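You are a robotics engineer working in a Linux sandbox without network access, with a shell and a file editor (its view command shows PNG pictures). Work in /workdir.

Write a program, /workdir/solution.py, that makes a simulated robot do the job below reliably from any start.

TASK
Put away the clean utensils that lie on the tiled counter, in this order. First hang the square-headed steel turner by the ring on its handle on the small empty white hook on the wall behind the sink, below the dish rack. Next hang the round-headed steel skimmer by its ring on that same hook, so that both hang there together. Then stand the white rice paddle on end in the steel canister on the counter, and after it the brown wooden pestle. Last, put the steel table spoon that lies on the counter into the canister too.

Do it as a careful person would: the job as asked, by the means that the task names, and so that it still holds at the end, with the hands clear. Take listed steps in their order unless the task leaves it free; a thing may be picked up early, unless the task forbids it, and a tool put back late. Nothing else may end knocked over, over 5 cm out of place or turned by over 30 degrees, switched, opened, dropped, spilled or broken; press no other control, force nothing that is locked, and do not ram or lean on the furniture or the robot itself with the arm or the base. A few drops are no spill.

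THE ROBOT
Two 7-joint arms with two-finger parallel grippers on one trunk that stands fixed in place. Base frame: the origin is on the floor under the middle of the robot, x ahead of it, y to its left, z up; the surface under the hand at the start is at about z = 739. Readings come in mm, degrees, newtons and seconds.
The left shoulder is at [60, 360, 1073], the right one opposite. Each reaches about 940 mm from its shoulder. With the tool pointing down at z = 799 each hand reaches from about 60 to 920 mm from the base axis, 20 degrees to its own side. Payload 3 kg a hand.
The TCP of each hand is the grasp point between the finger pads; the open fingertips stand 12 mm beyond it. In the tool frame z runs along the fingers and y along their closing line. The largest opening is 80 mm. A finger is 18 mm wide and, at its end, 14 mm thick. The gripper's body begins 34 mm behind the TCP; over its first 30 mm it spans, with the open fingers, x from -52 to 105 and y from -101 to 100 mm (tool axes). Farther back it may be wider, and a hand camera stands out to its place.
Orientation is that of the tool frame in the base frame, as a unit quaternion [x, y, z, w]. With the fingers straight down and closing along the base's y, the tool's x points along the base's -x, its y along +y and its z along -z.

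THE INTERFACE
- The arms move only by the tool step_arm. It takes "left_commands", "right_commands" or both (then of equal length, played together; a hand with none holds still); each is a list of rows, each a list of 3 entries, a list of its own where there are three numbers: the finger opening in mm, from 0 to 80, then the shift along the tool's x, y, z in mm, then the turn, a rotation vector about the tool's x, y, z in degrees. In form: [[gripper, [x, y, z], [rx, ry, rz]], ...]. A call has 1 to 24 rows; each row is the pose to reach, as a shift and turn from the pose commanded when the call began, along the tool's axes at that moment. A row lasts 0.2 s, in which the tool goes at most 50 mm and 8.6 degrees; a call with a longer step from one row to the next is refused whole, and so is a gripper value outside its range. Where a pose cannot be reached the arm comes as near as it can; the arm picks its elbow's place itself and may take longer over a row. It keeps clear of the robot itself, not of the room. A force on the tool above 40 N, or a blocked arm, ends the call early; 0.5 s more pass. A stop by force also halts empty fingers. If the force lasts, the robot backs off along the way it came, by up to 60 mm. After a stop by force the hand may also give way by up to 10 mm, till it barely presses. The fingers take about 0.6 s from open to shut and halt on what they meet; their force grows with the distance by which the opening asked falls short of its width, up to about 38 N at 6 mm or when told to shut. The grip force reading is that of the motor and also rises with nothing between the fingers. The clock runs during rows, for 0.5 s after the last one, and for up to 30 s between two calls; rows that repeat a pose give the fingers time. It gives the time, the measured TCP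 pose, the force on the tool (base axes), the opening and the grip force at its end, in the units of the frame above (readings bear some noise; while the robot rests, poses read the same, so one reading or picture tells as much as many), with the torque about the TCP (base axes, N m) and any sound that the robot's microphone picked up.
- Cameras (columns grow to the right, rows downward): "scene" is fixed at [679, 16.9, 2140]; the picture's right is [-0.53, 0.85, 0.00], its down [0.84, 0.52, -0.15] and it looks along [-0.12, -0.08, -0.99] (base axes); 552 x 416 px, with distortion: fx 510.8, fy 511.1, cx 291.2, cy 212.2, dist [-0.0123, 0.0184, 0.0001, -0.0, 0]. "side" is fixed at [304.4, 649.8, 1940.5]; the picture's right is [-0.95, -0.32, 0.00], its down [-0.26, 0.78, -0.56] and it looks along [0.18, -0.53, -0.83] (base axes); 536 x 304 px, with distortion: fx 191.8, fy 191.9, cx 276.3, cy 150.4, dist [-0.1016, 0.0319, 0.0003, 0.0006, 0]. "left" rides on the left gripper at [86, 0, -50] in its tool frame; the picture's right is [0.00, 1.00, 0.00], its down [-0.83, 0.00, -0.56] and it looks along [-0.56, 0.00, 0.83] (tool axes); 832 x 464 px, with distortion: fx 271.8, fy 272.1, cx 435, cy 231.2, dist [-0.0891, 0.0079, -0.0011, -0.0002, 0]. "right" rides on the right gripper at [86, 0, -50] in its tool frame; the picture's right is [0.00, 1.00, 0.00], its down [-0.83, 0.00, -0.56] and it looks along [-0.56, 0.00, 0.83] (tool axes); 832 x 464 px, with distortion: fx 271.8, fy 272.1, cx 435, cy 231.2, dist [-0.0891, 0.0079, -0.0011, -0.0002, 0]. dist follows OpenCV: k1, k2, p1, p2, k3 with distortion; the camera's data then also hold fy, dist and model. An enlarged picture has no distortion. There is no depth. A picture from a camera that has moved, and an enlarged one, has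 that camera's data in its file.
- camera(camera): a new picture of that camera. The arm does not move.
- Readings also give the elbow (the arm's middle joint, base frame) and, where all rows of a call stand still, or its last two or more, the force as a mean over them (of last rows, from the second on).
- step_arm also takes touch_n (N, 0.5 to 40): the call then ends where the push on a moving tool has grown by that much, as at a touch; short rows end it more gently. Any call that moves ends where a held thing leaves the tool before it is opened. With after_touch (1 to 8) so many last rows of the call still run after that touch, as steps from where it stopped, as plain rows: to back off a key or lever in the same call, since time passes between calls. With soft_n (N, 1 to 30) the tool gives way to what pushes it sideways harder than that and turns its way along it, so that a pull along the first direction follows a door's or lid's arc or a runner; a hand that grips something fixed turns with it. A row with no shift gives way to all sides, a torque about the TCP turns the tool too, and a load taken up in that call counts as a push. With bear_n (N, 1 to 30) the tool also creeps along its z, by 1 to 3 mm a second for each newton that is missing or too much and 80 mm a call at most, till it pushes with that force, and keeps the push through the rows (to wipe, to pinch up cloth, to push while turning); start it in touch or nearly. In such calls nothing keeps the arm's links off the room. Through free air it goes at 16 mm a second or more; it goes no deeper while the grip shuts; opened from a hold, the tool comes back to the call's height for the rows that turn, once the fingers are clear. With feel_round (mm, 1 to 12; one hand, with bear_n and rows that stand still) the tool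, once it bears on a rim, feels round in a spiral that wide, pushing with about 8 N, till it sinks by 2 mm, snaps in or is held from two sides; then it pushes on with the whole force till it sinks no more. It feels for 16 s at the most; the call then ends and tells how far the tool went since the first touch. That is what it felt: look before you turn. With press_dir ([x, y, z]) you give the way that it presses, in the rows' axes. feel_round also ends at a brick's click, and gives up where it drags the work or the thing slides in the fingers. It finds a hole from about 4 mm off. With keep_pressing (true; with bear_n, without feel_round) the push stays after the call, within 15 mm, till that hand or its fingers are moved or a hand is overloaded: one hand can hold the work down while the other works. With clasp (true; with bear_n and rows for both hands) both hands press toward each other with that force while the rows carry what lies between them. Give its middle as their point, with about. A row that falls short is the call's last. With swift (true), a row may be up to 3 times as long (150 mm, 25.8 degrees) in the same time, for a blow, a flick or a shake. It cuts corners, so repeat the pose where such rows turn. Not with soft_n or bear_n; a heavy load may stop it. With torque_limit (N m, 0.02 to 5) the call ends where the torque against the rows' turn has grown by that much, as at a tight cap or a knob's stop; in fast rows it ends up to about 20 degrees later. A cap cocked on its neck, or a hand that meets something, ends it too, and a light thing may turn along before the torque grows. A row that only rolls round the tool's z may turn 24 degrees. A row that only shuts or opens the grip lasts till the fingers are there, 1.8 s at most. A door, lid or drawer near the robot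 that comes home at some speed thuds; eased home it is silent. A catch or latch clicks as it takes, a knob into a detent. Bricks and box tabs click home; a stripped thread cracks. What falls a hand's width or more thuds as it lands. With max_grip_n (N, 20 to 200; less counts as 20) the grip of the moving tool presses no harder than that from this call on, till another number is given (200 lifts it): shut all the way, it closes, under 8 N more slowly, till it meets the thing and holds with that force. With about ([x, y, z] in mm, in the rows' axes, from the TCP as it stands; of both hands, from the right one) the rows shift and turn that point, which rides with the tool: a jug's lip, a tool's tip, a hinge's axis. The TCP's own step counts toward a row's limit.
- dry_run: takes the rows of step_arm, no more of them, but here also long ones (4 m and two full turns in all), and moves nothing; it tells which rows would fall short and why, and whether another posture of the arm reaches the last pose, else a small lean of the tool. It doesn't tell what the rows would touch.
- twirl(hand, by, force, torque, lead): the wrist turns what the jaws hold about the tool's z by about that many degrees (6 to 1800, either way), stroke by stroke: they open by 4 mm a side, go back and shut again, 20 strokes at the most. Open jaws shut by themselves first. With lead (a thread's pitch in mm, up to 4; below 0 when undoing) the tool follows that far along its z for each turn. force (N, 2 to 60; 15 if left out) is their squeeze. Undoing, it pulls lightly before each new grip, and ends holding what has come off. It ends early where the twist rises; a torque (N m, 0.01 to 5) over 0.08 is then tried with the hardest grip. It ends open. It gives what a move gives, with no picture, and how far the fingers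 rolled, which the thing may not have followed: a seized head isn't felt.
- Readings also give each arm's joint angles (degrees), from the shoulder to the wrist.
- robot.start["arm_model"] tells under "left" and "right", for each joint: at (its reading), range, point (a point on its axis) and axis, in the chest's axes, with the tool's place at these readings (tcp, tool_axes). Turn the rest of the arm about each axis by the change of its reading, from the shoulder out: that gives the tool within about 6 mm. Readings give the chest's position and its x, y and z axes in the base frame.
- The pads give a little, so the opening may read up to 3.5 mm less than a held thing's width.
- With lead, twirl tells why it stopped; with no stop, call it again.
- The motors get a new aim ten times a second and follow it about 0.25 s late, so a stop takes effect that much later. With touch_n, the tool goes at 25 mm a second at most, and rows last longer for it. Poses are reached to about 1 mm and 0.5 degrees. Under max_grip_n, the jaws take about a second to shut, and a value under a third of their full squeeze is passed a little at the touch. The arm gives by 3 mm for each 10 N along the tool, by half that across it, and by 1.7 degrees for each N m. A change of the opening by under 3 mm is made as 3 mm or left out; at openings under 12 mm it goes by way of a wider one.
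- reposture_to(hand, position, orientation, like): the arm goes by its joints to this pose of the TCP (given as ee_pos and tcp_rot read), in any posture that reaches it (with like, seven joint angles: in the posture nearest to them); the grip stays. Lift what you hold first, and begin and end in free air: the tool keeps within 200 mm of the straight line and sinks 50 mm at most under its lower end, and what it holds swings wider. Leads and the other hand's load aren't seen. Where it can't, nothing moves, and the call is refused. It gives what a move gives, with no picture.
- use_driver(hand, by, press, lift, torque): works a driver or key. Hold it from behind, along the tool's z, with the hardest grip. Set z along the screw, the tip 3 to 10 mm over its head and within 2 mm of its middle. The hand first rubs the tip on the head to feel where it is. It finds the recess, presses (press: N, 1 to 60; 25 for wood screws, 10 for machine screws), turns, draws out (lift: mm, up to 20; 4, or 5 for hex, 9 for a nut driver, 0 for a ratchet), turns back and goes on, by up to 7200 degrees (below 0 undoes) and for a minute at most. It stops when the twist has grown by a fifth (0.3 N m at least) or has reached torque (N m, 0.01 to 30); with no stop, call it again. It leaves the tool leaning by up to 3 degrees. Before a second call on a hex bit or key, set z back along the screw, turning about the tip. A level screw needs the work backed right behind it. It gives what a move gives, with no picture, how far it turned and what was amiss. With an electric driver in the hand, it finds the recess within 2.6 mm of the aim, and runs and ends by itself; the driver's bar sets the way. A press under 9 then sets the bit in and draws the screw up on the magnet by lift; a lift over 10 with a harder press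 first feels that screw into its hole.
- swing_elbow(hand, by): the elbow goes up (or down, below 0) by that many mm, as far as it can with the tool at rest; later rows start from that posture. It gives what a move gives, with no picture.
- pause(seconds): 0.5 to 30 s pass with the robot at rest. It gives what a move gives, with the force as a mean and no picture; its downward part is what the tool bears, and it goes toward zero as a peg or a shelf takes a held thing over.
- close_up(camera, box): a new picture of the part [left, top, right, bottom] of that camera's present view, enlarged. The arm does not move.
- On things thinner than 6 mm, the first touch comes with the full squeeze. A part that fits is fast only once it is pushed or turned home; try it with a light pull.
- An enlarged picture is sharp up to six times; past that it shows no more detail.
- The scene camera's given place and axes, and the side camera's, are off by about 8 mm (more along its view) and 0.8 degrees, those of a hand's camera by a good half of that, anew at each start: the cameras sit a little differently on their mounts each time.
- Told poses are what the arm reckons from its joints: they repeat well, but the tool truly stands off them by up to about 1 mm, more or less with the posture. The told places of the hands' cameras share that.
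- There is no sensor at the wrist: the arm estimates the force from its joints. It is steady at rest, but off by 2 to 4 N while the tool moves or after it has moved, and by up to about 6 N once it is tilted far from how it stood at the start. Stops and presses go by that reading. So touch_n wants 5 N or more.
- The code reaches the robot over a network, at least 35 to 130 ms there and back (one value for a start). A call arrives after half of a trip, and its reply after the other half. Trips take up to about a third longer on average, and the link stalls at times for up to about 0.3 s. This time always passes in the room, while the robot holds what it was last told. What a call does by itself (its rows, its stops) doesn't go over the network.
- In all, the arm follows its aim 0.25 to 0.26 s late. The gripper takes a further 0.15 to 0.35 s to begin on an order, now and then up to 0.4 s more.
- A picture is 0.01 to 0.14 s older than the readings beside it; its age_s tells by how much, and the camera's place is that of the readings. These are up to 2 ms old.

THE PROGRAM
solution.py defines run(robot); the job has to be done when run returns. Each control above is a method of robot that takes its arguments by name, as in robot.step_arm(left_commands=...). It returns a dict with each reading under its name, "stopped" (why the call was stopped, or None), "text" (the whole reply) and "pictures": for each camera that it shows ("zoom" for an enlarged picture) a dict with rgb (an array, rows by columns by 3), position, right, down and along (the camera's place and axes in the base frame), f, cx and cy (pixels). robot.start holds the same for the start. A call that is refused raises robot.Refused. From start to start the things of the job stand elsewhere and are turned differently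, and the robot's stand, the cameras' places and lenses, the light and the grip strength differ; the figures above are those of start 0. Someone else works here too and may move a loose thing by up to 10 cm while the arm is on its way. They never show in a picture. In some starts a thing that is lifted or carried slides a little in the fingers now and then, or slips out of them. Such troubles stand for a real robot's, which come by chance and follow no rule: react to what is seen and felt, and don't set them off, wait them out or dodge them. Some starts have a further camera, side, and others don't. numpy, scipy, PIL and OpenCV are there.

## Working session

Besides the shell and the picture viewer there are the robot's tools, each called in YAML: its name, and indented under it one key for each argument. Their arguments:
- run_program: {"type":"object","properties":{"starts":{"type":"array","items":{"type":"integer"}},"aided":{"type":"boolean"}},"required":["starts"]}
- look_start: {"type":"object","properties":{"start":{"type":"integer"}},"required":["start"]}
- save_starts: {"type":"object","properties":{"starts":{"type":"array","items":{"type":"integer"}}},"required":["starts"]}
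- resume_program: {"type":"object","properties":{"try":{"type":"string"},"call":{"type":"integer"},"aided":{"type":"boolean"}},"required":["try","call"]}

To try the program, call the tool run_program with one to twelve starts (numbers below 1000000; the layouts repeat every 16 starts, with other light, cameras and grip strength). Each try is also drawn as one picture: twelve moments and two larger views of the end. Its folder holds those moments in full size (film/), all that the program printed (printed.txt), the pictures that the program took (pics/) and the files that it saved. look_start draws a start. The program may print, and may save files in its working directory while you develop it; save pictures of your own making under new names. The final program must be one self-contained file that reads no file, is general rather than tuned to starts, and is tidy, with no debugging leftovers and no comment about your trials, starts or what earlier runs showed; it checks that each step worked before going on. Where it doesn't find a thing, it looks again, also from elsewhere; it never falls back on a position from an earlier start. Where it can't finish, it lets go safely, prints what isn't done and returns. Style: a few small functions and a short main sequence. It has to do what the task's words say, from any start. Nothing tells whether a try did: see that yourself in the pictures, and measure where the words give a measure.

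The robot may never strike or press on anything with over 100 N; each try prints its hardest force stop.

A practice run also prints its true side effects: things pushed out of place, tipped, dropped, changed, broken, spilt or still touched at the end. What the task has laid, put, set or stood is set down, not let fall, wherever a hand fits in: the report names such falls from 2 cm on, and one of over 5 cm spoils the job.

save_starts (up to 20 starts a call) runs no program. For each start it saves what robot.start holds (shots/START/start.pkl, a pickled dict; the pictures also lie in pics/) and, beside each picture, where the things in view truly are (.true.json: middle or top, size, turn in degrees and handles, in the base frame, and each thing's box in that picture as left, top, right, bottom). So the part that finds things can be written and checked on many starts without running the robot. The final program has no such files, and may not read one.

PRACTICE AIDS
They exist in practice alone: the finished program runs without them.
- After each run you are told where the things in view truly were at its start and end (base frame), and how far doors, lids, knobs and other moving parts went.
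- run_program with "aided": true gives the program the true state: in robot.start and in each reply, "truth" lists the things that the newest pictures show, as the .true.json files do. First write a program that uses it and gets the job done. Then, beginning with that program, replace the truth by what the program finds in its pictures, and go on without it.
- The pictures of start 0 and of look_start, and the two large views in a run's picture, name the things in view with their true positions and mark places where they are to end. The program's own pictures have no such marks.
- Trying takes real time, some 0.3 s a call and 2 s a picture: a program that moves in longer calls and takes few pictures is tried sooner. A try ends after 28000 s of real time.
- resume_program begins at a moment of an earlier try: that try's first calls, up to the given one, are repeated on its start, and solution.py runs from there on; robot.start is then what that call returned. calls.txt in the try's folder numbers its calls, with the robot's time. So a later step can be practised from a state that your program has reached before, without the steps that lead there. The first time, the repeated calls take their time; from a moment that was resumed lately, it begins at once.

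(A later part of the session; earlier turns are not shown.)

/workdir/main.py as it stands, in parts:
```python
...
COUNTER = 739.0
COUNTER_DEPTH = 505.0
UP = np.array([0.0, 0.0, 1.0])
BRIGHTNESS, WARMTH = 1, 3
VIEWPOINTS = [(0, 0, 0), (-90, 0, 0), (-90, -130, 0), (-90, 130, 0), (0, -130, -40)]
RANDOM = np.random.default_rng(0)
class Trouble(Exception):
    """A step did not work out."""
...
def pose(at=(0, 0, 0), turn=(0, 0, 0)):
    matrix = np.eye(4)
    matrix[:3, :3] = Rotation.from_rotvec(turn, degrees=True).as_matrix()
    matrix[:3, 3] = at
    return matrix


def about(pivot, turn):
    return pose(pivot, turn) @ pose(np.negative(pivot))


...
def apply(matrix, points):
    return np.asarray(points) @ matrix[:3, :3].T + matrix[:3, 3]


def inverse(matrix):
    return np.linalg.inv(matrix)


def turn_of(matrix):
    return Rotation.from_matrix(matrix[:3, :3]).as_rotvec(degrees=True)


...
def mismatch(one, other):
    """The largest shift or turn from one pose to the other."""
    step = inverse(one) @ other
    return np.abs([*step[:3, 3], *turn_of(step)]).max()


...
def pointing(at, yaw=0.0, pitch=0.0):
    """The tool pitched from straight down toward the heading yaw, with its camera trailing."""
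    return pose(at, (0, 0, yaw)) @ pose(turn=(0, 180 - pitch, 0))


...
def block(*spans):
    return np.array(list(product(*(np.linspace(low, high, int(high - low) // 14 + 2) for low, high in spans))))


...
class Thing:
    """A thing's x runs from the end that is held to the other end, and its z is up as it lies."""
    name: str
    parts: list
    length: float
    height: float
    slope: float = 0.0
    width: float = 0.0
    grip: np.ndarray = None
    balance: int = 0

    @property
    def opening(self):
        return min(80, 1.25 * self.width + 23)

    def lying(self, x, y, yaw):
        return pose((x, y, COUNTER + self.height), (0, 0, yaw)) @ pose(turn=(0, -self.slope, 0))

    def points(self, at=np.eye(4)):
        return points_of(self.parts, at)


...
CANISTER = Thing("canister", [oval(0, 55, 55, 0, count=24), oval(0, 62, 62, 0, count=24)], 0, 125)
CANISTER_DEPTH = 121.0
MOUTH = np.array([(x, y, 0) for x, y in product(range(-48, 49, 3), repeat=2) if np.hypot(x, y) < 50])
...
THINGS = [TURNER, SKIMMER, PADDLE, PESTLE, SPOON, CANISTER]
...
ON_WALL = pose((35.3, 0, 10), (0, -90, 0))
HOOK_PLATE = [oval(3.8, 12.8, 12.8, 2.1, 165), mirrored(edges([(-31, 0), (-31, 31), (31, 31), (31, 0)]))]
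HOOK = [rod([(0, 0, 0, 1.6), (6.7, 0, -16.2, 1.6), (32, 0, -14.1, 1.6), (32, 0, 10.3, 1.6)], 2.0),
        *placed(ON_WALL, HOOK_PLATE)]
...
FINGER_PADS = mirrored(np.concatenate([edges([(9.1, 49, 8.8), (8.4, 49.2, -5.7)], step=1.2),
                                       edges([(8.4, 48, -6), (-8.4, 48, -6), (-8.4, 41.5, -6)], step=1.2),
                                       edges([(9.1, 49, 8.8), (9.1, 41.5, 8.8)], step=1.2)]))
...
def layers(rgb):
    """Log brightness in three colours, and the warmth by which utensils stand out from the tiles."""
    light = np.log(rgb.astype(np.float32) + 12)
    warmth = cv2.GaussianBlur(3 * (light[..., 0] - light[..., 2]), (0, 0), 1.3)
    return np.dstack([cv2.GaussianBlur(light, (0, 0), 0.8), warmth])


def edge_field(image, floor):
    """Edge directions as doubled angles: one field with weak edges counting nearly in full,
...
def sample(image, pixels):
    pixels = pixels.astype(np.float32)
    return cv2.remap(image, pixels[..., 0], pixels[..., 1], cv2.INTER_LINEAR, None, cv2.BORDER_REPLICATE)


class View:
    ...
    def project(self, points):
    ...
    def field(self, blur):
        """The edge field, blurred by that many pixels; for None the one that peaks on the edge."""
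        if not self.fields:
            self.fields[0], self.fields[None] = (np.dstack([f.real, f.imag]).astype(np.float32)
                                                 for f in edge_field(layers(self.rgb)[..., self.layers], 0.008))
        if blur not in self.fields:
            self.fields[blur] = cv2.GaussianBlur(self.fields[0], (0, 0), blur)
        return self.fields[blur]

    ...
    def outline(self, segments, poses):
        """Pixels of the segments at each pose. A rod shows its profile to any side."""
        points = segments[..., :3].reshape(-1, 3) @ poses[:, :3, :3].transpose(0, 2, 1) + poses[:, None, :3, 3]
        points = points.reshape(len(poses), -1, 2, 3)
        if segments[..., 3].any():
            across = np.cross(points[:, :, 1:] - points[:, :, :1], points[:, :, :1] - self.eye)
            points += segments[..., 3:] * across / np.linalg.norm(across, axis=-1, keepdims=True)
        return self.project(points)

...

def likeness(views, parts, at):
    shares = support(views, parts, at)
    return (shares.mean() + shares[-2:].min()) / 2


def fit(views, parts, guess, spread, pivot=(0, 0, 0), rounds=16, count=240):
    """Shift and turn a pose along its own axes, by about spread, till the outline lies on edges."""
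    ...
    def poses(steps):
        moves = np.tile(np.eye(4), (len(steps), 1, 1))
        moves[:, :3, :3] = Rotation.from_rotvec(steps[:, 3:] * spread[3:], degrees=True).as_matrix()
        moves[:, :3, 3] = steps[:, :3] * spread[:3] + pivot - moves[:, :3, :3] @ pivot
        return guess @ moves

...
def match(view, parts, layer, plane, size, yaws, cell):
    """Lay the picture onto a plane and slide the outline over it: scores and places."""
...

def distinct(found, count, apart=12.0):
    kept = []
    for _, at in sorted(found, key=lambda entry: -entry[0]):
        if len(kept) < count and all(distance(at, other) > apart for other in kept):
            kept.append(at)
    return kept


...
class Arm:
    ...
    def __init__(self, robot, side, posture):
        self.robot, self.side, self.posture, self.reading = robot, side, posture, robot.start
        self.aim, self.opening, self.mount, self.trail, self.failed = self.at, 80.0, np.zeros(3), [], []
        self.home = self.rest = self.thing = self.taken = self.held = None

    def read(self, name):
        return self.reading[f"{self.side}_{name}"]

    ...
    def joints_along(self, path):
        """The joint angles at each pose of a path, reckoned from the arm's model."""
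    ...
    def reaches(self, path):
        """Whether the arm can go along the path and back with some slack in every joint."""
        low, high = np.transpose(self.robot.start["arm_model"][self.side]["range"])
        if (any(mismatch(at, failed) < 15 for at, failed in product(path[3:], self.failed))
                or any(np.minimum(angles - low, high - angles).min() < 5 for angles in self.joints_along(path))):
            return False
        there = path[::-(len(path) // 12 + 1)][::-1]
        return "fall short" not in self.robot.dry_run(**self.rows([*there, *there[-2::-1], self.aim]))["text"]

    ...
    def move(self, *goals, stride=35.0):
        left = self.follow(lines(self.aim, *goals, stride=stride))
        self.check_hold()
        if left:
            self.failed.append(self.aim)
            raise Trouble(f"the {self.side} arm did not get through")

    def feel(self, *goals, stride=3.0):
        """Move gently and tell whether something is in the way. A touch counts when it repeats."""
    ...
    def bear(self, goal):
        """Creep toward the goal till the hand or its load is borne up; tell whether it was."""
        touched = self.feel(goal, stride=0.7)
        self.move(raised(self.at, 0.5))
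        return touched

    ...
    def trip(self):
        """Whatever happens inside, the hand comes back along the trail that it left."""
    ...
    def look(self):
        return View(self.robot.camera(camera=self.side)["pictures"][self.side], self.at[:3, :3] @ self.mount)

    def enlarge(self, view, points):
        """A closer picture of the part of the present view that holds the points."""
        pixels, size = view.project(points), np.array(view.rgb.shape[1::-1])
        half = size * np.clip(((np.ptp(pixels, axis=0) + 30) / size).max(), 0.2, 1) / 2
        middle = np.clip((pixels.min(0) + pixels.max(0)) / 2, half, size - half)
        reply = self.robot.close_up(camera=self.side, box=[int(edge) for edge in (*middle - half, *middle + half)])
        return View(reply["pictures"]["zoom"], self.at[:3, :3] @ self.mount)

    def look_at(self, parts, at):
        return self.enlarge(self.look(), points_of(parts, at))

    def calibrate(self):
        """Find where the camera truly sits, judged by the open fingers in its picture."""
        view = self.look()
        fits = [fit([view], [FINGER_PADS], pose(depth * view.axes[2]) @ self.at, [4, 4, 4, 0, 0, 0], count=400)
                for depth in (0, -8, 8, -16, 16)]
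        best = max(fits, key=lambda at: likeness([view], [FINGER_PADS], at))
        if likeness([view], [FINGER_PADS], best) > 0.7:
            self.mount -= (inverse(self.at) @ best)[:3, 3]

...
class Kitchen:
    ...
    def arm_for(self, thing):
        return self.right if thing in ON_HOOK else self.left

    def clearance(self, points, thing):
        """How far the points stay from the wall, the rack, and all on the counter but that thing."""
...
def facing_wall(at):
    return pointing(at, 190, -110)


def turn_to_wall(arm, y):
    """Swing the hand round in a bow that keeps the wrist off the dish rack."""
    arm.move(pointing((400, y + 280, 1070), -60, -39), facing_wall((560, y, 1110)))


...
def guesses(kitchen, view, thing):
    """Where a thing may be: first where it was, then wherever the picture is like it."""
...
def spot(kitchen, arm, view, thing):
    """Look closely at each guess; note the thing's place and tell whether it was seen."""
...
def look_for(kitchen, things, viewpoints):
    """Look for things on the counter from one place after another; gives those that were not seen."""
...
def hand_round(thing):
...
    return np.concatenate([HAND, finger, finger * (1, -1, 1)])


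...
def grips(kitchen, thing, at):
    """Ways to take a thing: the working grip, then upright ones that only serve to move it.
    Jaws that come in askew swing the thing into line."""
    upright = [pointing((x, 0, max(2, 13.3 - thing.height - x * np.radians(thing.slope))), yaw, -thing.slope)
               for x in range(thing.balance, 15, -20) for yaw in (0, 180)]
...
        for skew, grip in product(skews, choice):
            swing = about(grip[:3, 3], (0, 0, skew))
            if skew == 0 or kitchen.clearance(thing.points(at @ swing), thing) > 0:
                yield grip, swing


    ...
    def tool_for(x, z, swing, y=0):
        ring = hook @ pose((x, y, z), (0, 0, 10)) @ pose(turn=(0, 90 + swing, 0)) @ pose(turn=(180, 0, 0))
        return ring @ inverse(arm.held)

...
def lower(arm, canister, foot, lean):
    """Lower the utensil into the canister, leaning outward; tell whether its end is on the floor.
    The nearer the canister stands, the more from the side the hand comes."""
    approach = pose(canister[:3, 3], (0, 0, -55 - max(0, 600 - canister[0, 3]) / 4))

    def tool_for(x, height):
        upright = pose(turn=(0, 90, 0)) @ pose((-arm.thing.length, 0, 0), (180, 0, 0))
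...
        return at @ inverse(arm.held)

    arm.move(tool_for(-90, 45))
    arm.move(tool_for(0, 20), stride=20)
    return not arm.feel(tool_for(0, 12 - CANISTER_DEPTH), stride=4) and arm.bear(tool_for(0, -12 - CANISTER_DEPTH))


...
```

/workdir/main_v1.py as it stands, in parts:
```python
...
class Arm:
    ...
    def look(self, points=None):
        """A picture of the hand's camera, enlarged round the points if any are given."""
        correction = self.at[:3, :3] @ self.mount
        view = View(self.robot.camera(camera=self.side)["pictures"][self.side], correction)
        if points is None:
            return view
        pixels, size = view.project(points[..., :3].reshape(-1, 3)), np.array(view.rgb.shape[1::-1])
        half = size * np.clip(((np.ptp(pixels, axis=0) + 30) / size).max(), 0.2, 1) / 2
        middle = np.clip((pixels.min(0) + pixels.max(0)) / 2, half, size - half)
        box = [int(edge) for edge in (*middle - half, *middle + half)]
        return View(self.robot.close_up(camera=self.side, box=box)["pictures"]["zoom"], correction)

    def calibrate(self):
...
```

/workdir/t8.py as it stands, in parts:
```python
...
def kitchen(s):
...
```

```bash
cd /workdir && python3 - <<'E'
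s=open('main.py').read()
def rep(a,b,n=1):
    global s
    assert s.count(a)==n,(s.count(a),a)
    s=s.replace(a,b)
rep('''    for skews, choice in (((0, -12, 12, -24, 24, -34, 34), [thing.grip]), ((0, -20, 20, -40, 40), upright)):
        for skew, grip in product(skews, choice):
            swing = about(grip[:3, 3], (0, 0, skew))
            if skew == 0 or kitchen.clearance(thing.points(at @ swing), thing) > 0:
                yield grip, swing
''','''    for skew, grip in chain(product((0, -12, 12, -24, 24), [thing.grip]),
                            product((0, -20, 20, -40, 40), upright),
                            product((-34, 34), [thing.grip])):
        swing = about(grip[:3, 3], (0, 0, skew))
        if skew == 0 or kitchen.clearance(thing.points(at @ swing), thing) > 0:
            yield grip, swing
''')
open('main.py','w').write(s)
E
sed -n 515,700p main.py
```

```text
# ---------------------------------------------------------------- the kitchen

class Kitchen:
    """The arms, and what is known of the room: the hook and where each loose thing was last seen."""

    def __init__(self, robot):
        self.left = Arm(robot, "left", [0, -20, 0, 135, 0, 65, 0])
        self.right = Arm(robot, "right", [-66, 40, 116, 135, -37, 70, 71])
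        self.hook, self.places, self.clutter, self.done = None, {}, {}, []
        self.before, self.lowered = {}, None

    @property
    def wall(self):
        return self.hook[0, 3] + 36

    def arm_for(self, thing):
        return self.right if thing in ON_HOOK else self.left

    def clearance(self, points, thing):
        """How far the points stay from the wall, the rack, and all on the counter but that thing."""
        posts = [*self.clutter.values()]
        for other, at in self.places.items():
            if other is not thing:
                posts.append(np.concatenate(placed(at, other.parts))[::2, 0])
            if other is CANISTER and PADDLE in self.done:
                posts.append([(*at[:3, 3], 72)])
        posts = np.concatenate(posts)
        aside = cdist(points[:, :2], posts[:, :2]) - np.maximum(np.abs(posts[:, 3]), 6)
        above = points[:, 2:] - posts[:, 2] - np.abs(posts[:, 3])
        back = self.wall - points[:, 0]
        return min(np.maximum(aside, above).min(), back.min() - 115, np.maximum(back - 215, 1215 - points[:, 2]).min())


def facing_wall(at):
    return pointing(at, 190, -110)


def turn_to_wall(arm, y):
    """Swing the hand round in a bow that keeps the wrist off the dish rack."""
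    arm.move(pointing((400, y + 280, 1070), -60, -39), facing_wall((560, y, 1110)))


def find_hook(arm):
    """Search the wall behind the sink from afar, then measure the hook from both sides."""
    with arm.trip():
        turn_to_wall(arm, -450)
        for y in (-450, -370, -530):
            arm.move(facing_wall((560, y, 1110)))
            view = arm.enlarge(arm.look(), np.array([(860, y - 150, 1270), (860, y + 150, 1130)]))
            planes = [pose((x, y - 170, 1120), turn_of(ON_WALL)) for x in range(740, 1020, 15)]
            found = [entry for plane in planes
                     for entry in match(view, HOOK_PLATE, BRIGHTNESS, plane, (160, 340), [0], 1.5)]
            for guess in distinct(found, 2, 50):
                hook = fit([view], HOOK, guess @ inverse(ON_WALL), [6, 2, 2, 0, 0, 0])
                for back, sides in ((150, [0]), (70, [-65, 65])):
                    views = []
                    for side in sides:
                        arm.move(facing_wall(hook[:3, 3] + (-back, side, -60)))
                        views.append(arm.look_at(HOOK, hook))
                    hook = fit(views, HOOK, hook, [back / 25, 2, 2, 0, 0, 0], count=500)
                if likeness(views, HOOK, hook) > 0.45:
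                    return hook
    raise Trouble("the hook was not found")


def guesses(kitchen, view, thing):
    """Where a thing may be: first where it was, then wherever the picture is like it."""
    if thing in kitchen.places:
        yield kitchen.places[thing]
    plane = pose((kitchen.wall - COUNTER_DEPTH - 40, view.eye[1] - 450, thing.points(thing.lying(0, 0, 0))[:, 2].mean()))
    layer, yaws = (BRIGHTNESS, [0]) if thing is CANISTER else (WARMTH, range(0, 360, 3))
    for at in distinct(match(view, thing.parts, layer, plane, (480, 900), yaws, 3), 3, 25):
        yield thing.lying(*at[:2, 3], yaw_of(at))


def is_mouth(view, at):
    """Whether a rim is there with darkness inside."""
    inside = sample(view.rgb, view.project(apply(at, MOUTH))[None]).mean(2)
    return likeness([view], CANISTER.parts, at) > 0.42 and np.percentile(inside, 35) < 0.6 * np.median(view.rgb)


def is_utensil(view, thing, at):
    """Whether its outline is there, filled with brown for the pestle alone."""
    axis = apply(at, np.linspace((20, 0, 0), (thing.length - 10, 0, 0), 30))
    brown = np.median(sample(layers(view.rgb)[..., WARMTH], view.project(axis)[None])) > 1
    return likeness([view], thing.parts, at) > 0.72 and brown == (thing is PESTLE)


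def spot(kitchen, arm, view, thing):
    """Look closely at each guess; note the thing's place and tell whether it was seen."""
    for guess in guesses(kitchen, view, thing):
        close = view if thing is CANISTER else arm.enlarge(view, thing.points(guess))
        at = settle(close, thing, guess, 5)
        if is_mouth(view, at) if thing is CANISTER else is_utensil(close, thing, at):
            kitchen.places[thing] = at
            return True
    return False


def look_for(kitchen, things, viewpoints):
    """Look for things on the counter from one place after another; gives those that were not seen."""
    for shift in viewpoints:
        if things:
            arm = kitchen.arm_for(things[0])
            with arm.trip():
                arm.move(pose(shift) @ arm.home)
                view = arm.look()
                things = [thing for thing in things if not spot(kitchen, arm, view, thing)]
    return things


def survey(kitchen):
    """Note where the loose things are now, and where something gaudy covers the tiles."""
    for arm in (kitchen.left, kitchen.right):
        if things := [thing for thing in THINGS if kitchen.arm_for(thing) is arm and thing not in kitchen.done]:
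            view = arm.look()
            look_for(kitchen, [thing for thing in things if not spot(kitchen, arm, view, thing)], VIEWPOINTS[1:2])
            spots = block((kitchen.wall - 400, kitchen.wall - 120), view.eye[1] + (-200, 300), (COUNTER, COUNTER))[::2]
            colours = sample(layers(view.rgb), view.project(spots[None]))[0]
            gaudy = spots[np.abs(colours[:, 0] - colours[:, 1]) > 0.65]
            kitchen.clutter[arm] = np.c_[gaudy + 72 * UP, np.zeros(len(gaudy))]


def hand_round(thing):
    finger = FINGER + (0, thing.opening / 2, 0)
    return np.concatenate([HAND, finger, finger * (1, -1, 1)])


def route(kitchen, thing, at, grip):
    """A clear path from home to just above this grip on a thing that lies there; empty if none."""
    arm, goal, hand = kitchen.arm_for(thing), at @ grip, hand_round(thing)
    if kitchen.clearance(apply(goal, hand), thing) < 3:
        return []
    laden = np.concatenate([hand, thing.points(inverse(grip))])
    for lift, long_way in product((110, 200), (False, True)):
        path = line(arm.aim, raised(goal, lift), long_way=long_way)
        if (len(path) < 45 and all(kitchen.clearance(apply(step, laden), thing) > 3 for step in path[::-2])
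                and arm.reaches(path + [goal])):
            return path + [raised(goal, 65)]
    return []


def grasp(arm, thing, at, swing, grip):
    """From just above a thing: look once more, feel down to it and shut the fingers on it."""
    view = arm.look()
    at = settle(view, thing, at, 4)
    parts = view.shown(thing.parts[:2], at, len(view.rgb))
    if not parts or likeness([view], parts, at) < 0.4:
        raise Trouble(f"the {thing.name} is not where it was")
    goal = at @ swing @ grip
    arm.opening = thing.opening
    arm.move(raised(goal, 45))
    if not arm.feel(raised(goal, 6)):
        arm.bear(raised(goal, -7 if grip is thing.grip and thing is not PESTLE else -0.5))
    if arm.at[2, 3] > goal[2, 3] + 3:
        raise Trouble(f"something is in the way of the {thing.name}")
    arm.grip(0)
    x, _, z = (inverse(at @ swing) @ arm.at)[:3, 3]
    arm.thing, arm.taken = thing, pose((x, 0, z), turn_of(grip))
    arm.held = inverse(arm.taken)
    arm.check_hold()
    if grip is thing.grip:
        arm.measure_hold(13)


def take(arm, thing, at, swing, grip, path):
    """Go to a thing, grasp it and bring it home. A grip that fails is not tried again."""
    with arm.trip():
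        arm.move(*path)
        try:
            grasp(arm, thing, at, swing, grip)
        except Trouble:
            arm.failed.append(at @ swing @ grip)
            if arm.thing:
                arm.let_go()
            raise
    arm.check_hold()


def free_spots(kitchen, thing):
    """Places on the bare tiles for a thing, the roomiest and nearest first."""
    arm = kitchen.arm_for(thing)
    yaws, shifts = ((0, -20), range(-40, 121, 20)) if arm is kitchen.right else ((45, -45, 90, -90), range(-280, 201, 40))
    points, spots = np.concatenate([apply(thing.grip, hand_round(thing)), thing.points()]), []
    for yaw, x, y in product(yaws, (-90, -65, -40, -10, 20), shifts):
```

```bash
cd /workdir && python3 - <<'E'
s=open('main.py').read()
def rep(a,b,n=1):
    global s
    assert s.count(a)==n,(s.count(a),a)
    s=s.replace(a,b)
rep('''    return np.array(list(product(*(np.linspace(low, high, int(high - low) // 14 + 2) for low, high in spans))))
''','''    """A grid of points that fills a box."""
    ticks = [np.linspace(low, high, int(high - low) // 14 + 2) for low, high in spans]
    return np.array(list(product(*ticks)))
''')
rep('''    """A thing's x runs from the end that is held to the other end, and its z is up as it lies."""''',
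'''    """A thing's x runs from its handle's end to its other end, and its z is up as it lies.
    Its parts are outlines; grip is the tool's pose on it for putting it away."""''')
rep('''            self.fields[0], self.fields[None] = (np.dstack([f.real, f.imag]).astype(np.float32)
                                                 for f in edge_field(layers(self.rgb)[..., self.layers], 0.008))
''','''            for key, field in zip((0, None), edge_field(layers(self.rgb)[..., self.layers], 0.008)):
                self.fields[key] = np.dstack([field.real, field.imag]).astype(np.float32)
''')
rep('''        points = segments[..., :3].reshape(-1, 3) @ poses[:, :3, :3].transpose(0, 2, 1) + poses[:, None, :3, 3]
        points = points.reshape(len(poses), -1, 2, 3)
''','''        points = segments[..., :3].reshape(-1, 3) @ poses[:, :3, :3].transpose(0, 2, 1)
        points = (points + poses[:, None, :3, 3]).reshape(len(poses), -1, 2, 3)
''')
rep('''def likeness(views, parts, at):
''','''def likeness(views, parts, at):
    """From 0 to 1; it is high only if each of the last two parts shows."""
''')
rep('''def distinct(found, count, apart=12.0):
''','''def distinct(found, count, apart):
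    """The best places that lie apart from each other."""
''')
rep('''        self.aim, self.opening, self.mount, self.trail, self.failed = self.at, 80.0, np.zeros(3), [], []
        self.home = self.rest = self.thing = self.taken = self.held = None
''','''        self.aim, self.opening = self.at, 80.0
        self.mount = np.zeros(3)            # how far the camera sits from its told place
        self.home = self.rest = None        # the tool's pose and the joint angles between trips
        self.trail, self.failed = [], []    # poses passed on this trip, and poses to keep away from
        self.thing = None                   # what is in the hand
        self.taken = self.held = None       # the tool's pose on it when grasped, its pose in the tool now
''')
rep('''        if (any(mismatch(at, failed) < 15 for at, failed in product(path[3:], self.failed))
                or any(np.minimum(angles - low, high - angles).min() < 5 for angles in self.joints_along(path))):
            return False
''','''        if any(mismatch(at, failed) < 15 for at, failed in product(path[3:], self.failed)):
            return False
        if any(np.minimum(angles - low, high - angles).min() < 5 for angles in self.joints_along(path)):
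            return False
''')
rep('''        reply = self.robot.close_up(camera=self.side, box=[int(edge) for edge in (*middle - half, *middle + half)])
''','''        box = [int(edge) for edge in (*middle - half, *middle + half)]
        reply = self.robot.close_up(camera=self.side, box=box)
''')
rep('''        view = self.look()
        fits = [fit([view], [FINGER_PADS], pose(depth * view.axes[2]) @ self.at, [4, 4, 4, 0, 0, 0], count=400)
                for depth in (0, -8, 8, -16, 16)]
''','''        view = self.look()
        tries = [pose(depth * view.axes[2]) @ self.at for depth in (0, -8, 8, -16, 16)]
        fits = [fit([view], [FINGER_PADS], at, [4, 4, 4, 0, 0, 0], count=400) for at in tries]
''')
rep('''        self.hook, self.places, self.clutter, self.done = None, {}, {}, []
        self.before, self.lowered = {}, None
''','''        self.hook, self.places, self.clutter, self.done = None, {}, {}, []
        self.before = {}        # how the canister's mouth looked before a thing went in
        self.lowered = None     # the thing that was last let go on the canister's floor
''')
rep('''        back = self.wall - points[:, 0]
        return min(np.maximum(aside, above).min(), back.min() - 115, np.maximum(back - 215, 1215 - points[:, 2]).min())
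''','''        back = self.wall - points[:, 0]
        rack = np.maximum(back - RACK_DEPTH, RACK_BOTTOM - points[:, 2]).min()
        return np.maximum(aside, above).min(initial=min(back.min() - WALL_STRIP, rack))
''')
rep("COUNTER_DEPTH = 505.0\n","COUNTER_DEPTH = 505.0\nWALL_STRIP = 115.0\nRACK_DEPTH, RACK_BOTTOM = 215.0, 1215.0\n")
rep("arm.move(pointing((400, y + 280, 1070), -60, -39), facing_wall((560, y, 1110)))","arm.move(pointing(arm.home[:3, 3] + (-50, -170, 10), -60, -39), facing_wall((560, y, 1110)))")
a=s.index("def find_hook("); b=s.index("def guesses(")
s=s[:a]+'''def measure_hook(arm, hook):
    """Look at what may be the hook from the front, then from both sides; None if it is not."""
    for back, sides in ((150, [0]), (70, [-65, 65])):
        views = []
        for side in sides:
            arm.move(facing_wall(hook[:3, 3] + (-back, side, -60)))
            views.append(arm.look_at(HOOK, hook))
        hook = fit(views, HOOK, hook, [back / 25, 2, 2, 0, 0, 0], count=500)
    return hook if likeness(views, HOOK, hook) > 0.45 else None


def find_hook(arm):
    """Search the wall behind the sink for the hook's plate."""
    with arm.trip():
        turn_to_wall(arm, -450)
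        for y in (-450, -370, -530):
            arm.move(facing_wall((560, y, 1110)))
            view = arm.enlarge(arm.look(), np.array([(860, y - 150, 1270), (860, y + 150, 1130)]))
            planes = [pose((x, y - 170, 1120), turn_of(ON_WALL)) for x in range(740, 1020, 15)]
            found = [entry for plane in planes
                     for entry in match(view, HOOK_PLATE, BRIGHTNESS, plane, (160, 340), [0], 1.5)]
            for plate in distinct(found, 2, 50):
                hook = measure_hook(arm, fit([view], HOOK, plate @ inverse(ON_WALL), [6, 2, 2, 0, 0, 0]))
                if hook is not None:
                    return hook
    raise Trouble("the hook was not found")


'''+s[b:]
rep('''    plane = pose((kitchen.wall - COUNTER_DEPTH - 40, view.eye[1] - 450, thing.points(thing.lying(0, 0, 0))[:, 2].mean()))
''','''    height = thing.points(thing.lying(0, 0, 0))[:, 2].mean()
    plane = pose((kitchen.wall - COUNTER_DEPTH - 40, view.eye[1] - 450, height))
''')
rep('''    inside = sample(view.rgb, view.project(apply(at, MOUTH))[None]).mean(2)
    return likeness([view], CANISTER.parts, at) > 0.42 and np.percentile(inside, 35) < 0.6 * np.median(view.rgb)
''','''    inside = np.percentile(sample(view.rgb, view.project(apply(at, MOUTH))[None]).mean(2), 35)
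    return likeness([view], CANISTER.parts, at) > 0.42 and inside < 0.6 * np.median(view.rgb)
''')
a=s.index("def survey("); b=s.index("def hand_round(")
s=s[:a]+'''def clutter(kitchen, view):
    """Posts that stand for whatever gaudy thing covers the tiles."""
    spots = block((kitchen.wall - 400, kitchen.wall - 120), view.eye[1] + (-200, 300), (COUNTER, COUNTER))[::2]
    colours = sample(layers(view.rgb), view.project(spots[None]))[0]
    gaudy = spots[np.abs(colours[:, 0] - colours[:, 1]) > 0.65]
    return np.c_[gaudy + 72 * UP, np.zeros(len(gaudy))]


def survey(kitchen):
    """Note where all that is on the counter is now."""
    for arm in (kitchen.left, kitchen.right):
        things = [thing for thing in THINGS if kitchen.arm_for(thing) is arm and thing not in kitchen.done]
        if things:
            view = arm.look()
            kitchen.clutter[arm] = clutter(kitchen, view)
            unseen = [thing for thing in things if not spot(kitchen, arm, view, thing)]
            look_for(kitchen, unseen, VIEWPOINTS[1:2])


'''+s[b:]
rep("    spots = block((kitchen.wall - 400, kitchen.wall - 120), view.eye[1] + (-200, 300), (COUNTER, COUNTER))[::2]\n",
    "    spots = block(kitchen.wall - np.array((400, 120)), view.eye[1] + (-200, 300), (COUNTER, COUNTER))[::2]\n")
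rep('''def hand_round(thing):
''','''def hand_round(thing):
    """Points of the hand when it is open for this thing."""
''')
rep('''    yaws, shifts = ((0, -20), range(-40, 121, 20)) if arm is kitchen.right else ((45, -45, 90, -90), range(-280, 201, 40))
''','''    yaws = (0, -20) if arm is kitchen.right else (45, -45, 90, -90)
    shifts = range(-40, 121, 20) if arm is kitchen.right else range(-280, 201, 40)
''')
rep('''    return not arm.feel(tool_for(0, 12 - CANISTER_DEPTH), stride=4) and arm.bear(tool_for(0, -12 - CANISTER_DEPTH))
''','''    blocked = arm.feel(tool_for(0, 12 - CANISTER_DEPTH), stride=4)
    return not blocked and arm.bear(tool_for(0, -12 - CANISTER_DEPTH))
''')
open('main.py','w').write(s)
E
awk 'length>110{print FILENAME": "FNR": "length}' main.py; sed -n 715,930p main.py
```

```text
            grasp(arm, thing, at, swing, grip)
        except Trouble:
            arm.failed.append(at @ swing @ grip)
            if arm.thing:
                arm.let_go()
            raise
    arm.check_hold()


def free_spots(kitchen, thing):
    """Places on the bare tiles for a thing, the roomiest and nearest first."""
    arm = kitchen.arm_for(thing)
    yaws = (0, -20) if arm is kitchen.right else (45, -45, 90, -90)
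    shifts = range(-40, 121, 20) if arm is kitchen.right else range(-280, 201, 40)
    points, spots = np.concatenate([apply(thing.grip, hand_round(thing)), thing.points()]), []
    for yaw, x, y in product(yaws, (-90, -65, -40, -10, 20), shifts):
        at = thing.lying(*(arm.home[:3, 3] + (x, y, 0) - heading(yaw) * thing.length / 2)[:2], yaw)
        edge = thing.points(at)[:, 0].min() - (kitchen.wall - COUNTER_DEPTH)
        if edge > 10 and (room := kitchen.clearance(apply(at, points), thing)) > 4:
            spots.append((min(room, edge, 35) - np.hypot(x, y) / 25, at))
    return [at for _, at in sorted(spots, key=lambda entry: -entry[0])]


def lay_down(kitchen, arm):
    """Put the thing in the hand on the counter, if possible where its working grip can take it."""
    thing, spots = arm.thing, free_spots(kitchen, arm.thing)
    handy = (at for at in spots if route(kitchen, thing, at, thing.grip))
    for at in chain(handy, spots, [kitchen.places[thing]]):
        if path := route(kitchen, thing, at, arm.taken):
            kitchen.places[thing] = at
            with arm.trip():
                arm.move(*path)
                if not arm.feel(raised(at @ arm.taken, 6)):
                    arm.bear(at @ arm.taken)
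                arm.let_go()
            return
    raise Trouble(f"there is no room for the {thing.name}")


def grips(kitchen, thing, at):
    """Ways to take a thing: the working grip, then upright ones that only serve to move it.
    Jaws that come in askew swing the thing into line."""
    upright = [pointing((x, 0, max(2, 13.3 - thing.height - x * np.radians(thing.slope))), yaw, -thing.slope)
               for x in range(thing.balance, 15, -20) for yaw in (0, 180)]
    for skew, grip in chain(product((0, -12, 12, -24, 24), [thing.grip]),
                            product((0, -20, 20, -40, 40), upright),
                            product((-34, 34), [thing.grip])):
        swing = about(grip[:3, 3], (0, 0, skew))
        if skew == 0 or kitchen.clearance(thing.points(at @ swing), thing) > 0:
            yield grip, swing


def fetch(kitchen, thing):
    """Get a thing into its working grip; where it lies awkwardly, lay it out better first.
    Tells whether it was on the counter."""
    arm = kitchen.arm_for(thing)
    for _ in range(3):
        if arm.thing:
            lay_down(kitchen, arm)
        arm.go_home()
        survey(kitchen)
        if look_for(kitchen, [thing], VIEWPOINTS):
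            return False
        at = kitchen.places[thing]
        for grip, swing in grips(kitchen, thing, at):
            if path := route(kitchen, thing, at @ swing, grip):
                take(arm, thing, at, swing, grip, path)
                if grip is thing.grip:
                    return True
                break
        else:
            arm.failed.clear()
    raise Trouble(f"the {thing.name} cannot be reached")


def thread(arm, hook, depth):
    """Thread the ring over the hook's tip and lower it onto the wire; tell whether it hangs."""
    def tool_for(x, z, swing, y=0):
        ring = hook @ pose((x, y, z), (0, 0, 10)) @ pose(turn=(0, 90 + swing, 0)) @ pose(turn=(180, 0, 0))
        return ring @ inverse(arm.held)

    arm.move(tool_for(-25, -30, 26, -70))
    arm.measure_hold(23)
    arm.move(tool_for(-25, 4, 26), tool_for(-12, 4, 26), stride=20)
    with arm.trip():
        if arm.feel(tool_for(0, 2, 26), tool_for(5, -10, 26), tool_for(9, -15, 18), tool_for(depth, -15, 4)):
            return False
        if not arm.bear(tool_for(depth, -29, 4)):
            arm.trail[1:] = [tool_for(-20, -29, 4)]
            return False
        arm.let_go()
    return True


def hang(kitchen, thing):
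    arm, hook = kitchen.right, kitchen.hook
    with arm.trip():
        turn_to_wall(arm, hook[1, 3])
        for _ in range(3):
            with arm.trip():
                if thread(arm, hook, ON_HOOK[thing]):
                    return
            arm.check_hold()
    raise Trouble(f"the ring of the {thing.name} did not go onto the hook")


def hangs(kitchen, thing):
    """Whether the thing is seen to hang on the hook, the skimmer with the turner behind it."""
    arm, hook = kitchen.right, kitchen.hook
    outlines = {thing: thing.parts, **({TURNER: [SHOULDERS]} if thing is SKIMMER else {})}
    arm.go_home()
    with arm.trip():
        turn_to_wall(arm, hook[1, 3])
        for side in (0, -70, 70):
            arm.move(facing_wall(hook[:3, 3] + (-150, side, -170)))
            view = arm.look_at(thing.parts, hook @ pose((20, 0, -22), (0, 90, 0)))
            for one, parts in list(outlines.items()):
                at = fit([view], parts, hook @ pose((ON_HOOK[one], 0, -21), (0, 90, 0)), [2, 3, 3, 8, 2, 2])
                if likeness([view], parts[-2:], at) > 0.73:
                    del outlines[one]
            if not outlines:
                return True
    kitchen.done = [one for one in kitchen.done if one not in outlines]
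    return False


def lower(arm, canister, foot, lean):
    """Lower the utensil into the canister, leaning outward; tell whether its end is on the floor.
    The nearer the canister stands, the more from the side the hand comes."""
    approach = pose(canister[:3, 3], (0, 0, -55 - max(0, 600 - canister[0, 3]) / 4))

    def tool_for(x, height):
        upright = pose(turn=(0, 90, 0)) @ pose((-arm.thing.length, 0, 0), (180, 0, 0))
        at = approach @ pose(foot + (x, 0, height), np.cross(UP, lean)) @ upright
        return at @ inverse(arm.held)

    arm.move(tool_for(-90, 45))
    arm.move(tool_for(0, 20), stride=20)
    blocked = arm.feel(tool_for(0, 12 - CANISTER_DEPTH), stride=4)
    return not blocked and arm.bear(tool_for(0, -12 - CANISTER_DEPTH))


def look_into_canister(kitchen):
    """Find the canister; gives its place and the brightness inside its mouth."""
    if look_for(kitchen, [CANISTER], VIEWPOINTS):
        raise Trouble("the canister was not found")
    view, at = kitchen.left.look(), kitchen.places[CANISTER]
    return at, sample(layers(view.rgb)[..., BRIGHTNESS], view.project(apply(at, MOUTH))[None])


def stand(kitchen, thing):
    arm = kitchen.left
    for turn in (0, -50, 50):
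        canister, kitchen.before[thing] = look_into_canister(kitchen)
        arm.measure_hold(13)
        with arm.trip():
            if lower(arm, canister, *apply(pose(turn=(0, 0, turn)), IN_CANISTER[thing])):
                arm.let_go(thing.width + 14)
                kitchen.lowered = thing
                return
    raise Trouble(f"the {thing.name} did not go into the canister")


def stands(kitchen, thing):
    """Whether the canister has kept its place and something new shows in its mouth. A thing that
    was set on its floor may be hidden by its wall; then it must be nowhere on the counter."""
    if thing not in kitchen.before:
        return False
    kitchen.left.go_home()
    was = kitchen.places[CANISTER]
    canister, inside = look_into_canister(kitchen)
    change = inside - kitchen.before[thing]
    if distance(was, canister) < 15 and np.mean(np.abs(change - np.median(change)) > 0.35) > 0.015:
        return True
    return kitchen.lowered is thing and bool(look_for(kitchen, [thing], VIEWPOINTS))


def put_away(kitchen, thing, place, is_placed):
    """Fetch a thing, put it in its place and check it; after a mishap begin again from the counter."""
    arm = kitchen.arm_for(thing)
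    for _ in range(10):
        try:
            if fetch(kitchen, thing):
                place(kitchen, thing)
            if is_placed(kitchen, thing):
                kitchen.done.append(thing)
                kitchen.places.pop(thing, None)
                return
            print(f"Trying again: the {thing.name} is not seen in its place")
        except (Trouble, arm.robot.Refused) as trouble:
            print(f"Trying again: {trouble}")
    if arm.thing:
        lay_down(kitchen, arm)
    raise Trouble(f"the {thing.name} could not be put away")


def get_ready(kitchen):
    """Calibrate the hand cameras, find the hook, and bring both hands over the counter."""
    for arm, y in ((kitchen.left, 400), (kitchen.right, -60)):
        arm.go_home((400, y, 1060))
        arm.calibrate()
    kitchen.hook = find_hook(kitchen.right)
    for arm, y in ((kitchen.left, 900), (kitchen.right, 450)):
        arm.go_home((kitchen.wall - 340, kitchen.hook[1, 3] + y, 1060))


def run(robot):
    kitchen = Kitchen(robot)
    try:
        get_ready(kitchen)
        for thing in ON_HOOK:
            put_away(kitchen, thing, hang, hangs)
        kitchen.right.go_home((400, -300, 1100))
        for thing in IN_CANISTER:
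            put_away(kitchen, thing, stand, stands)
        print("All five utensils are put away.")
```

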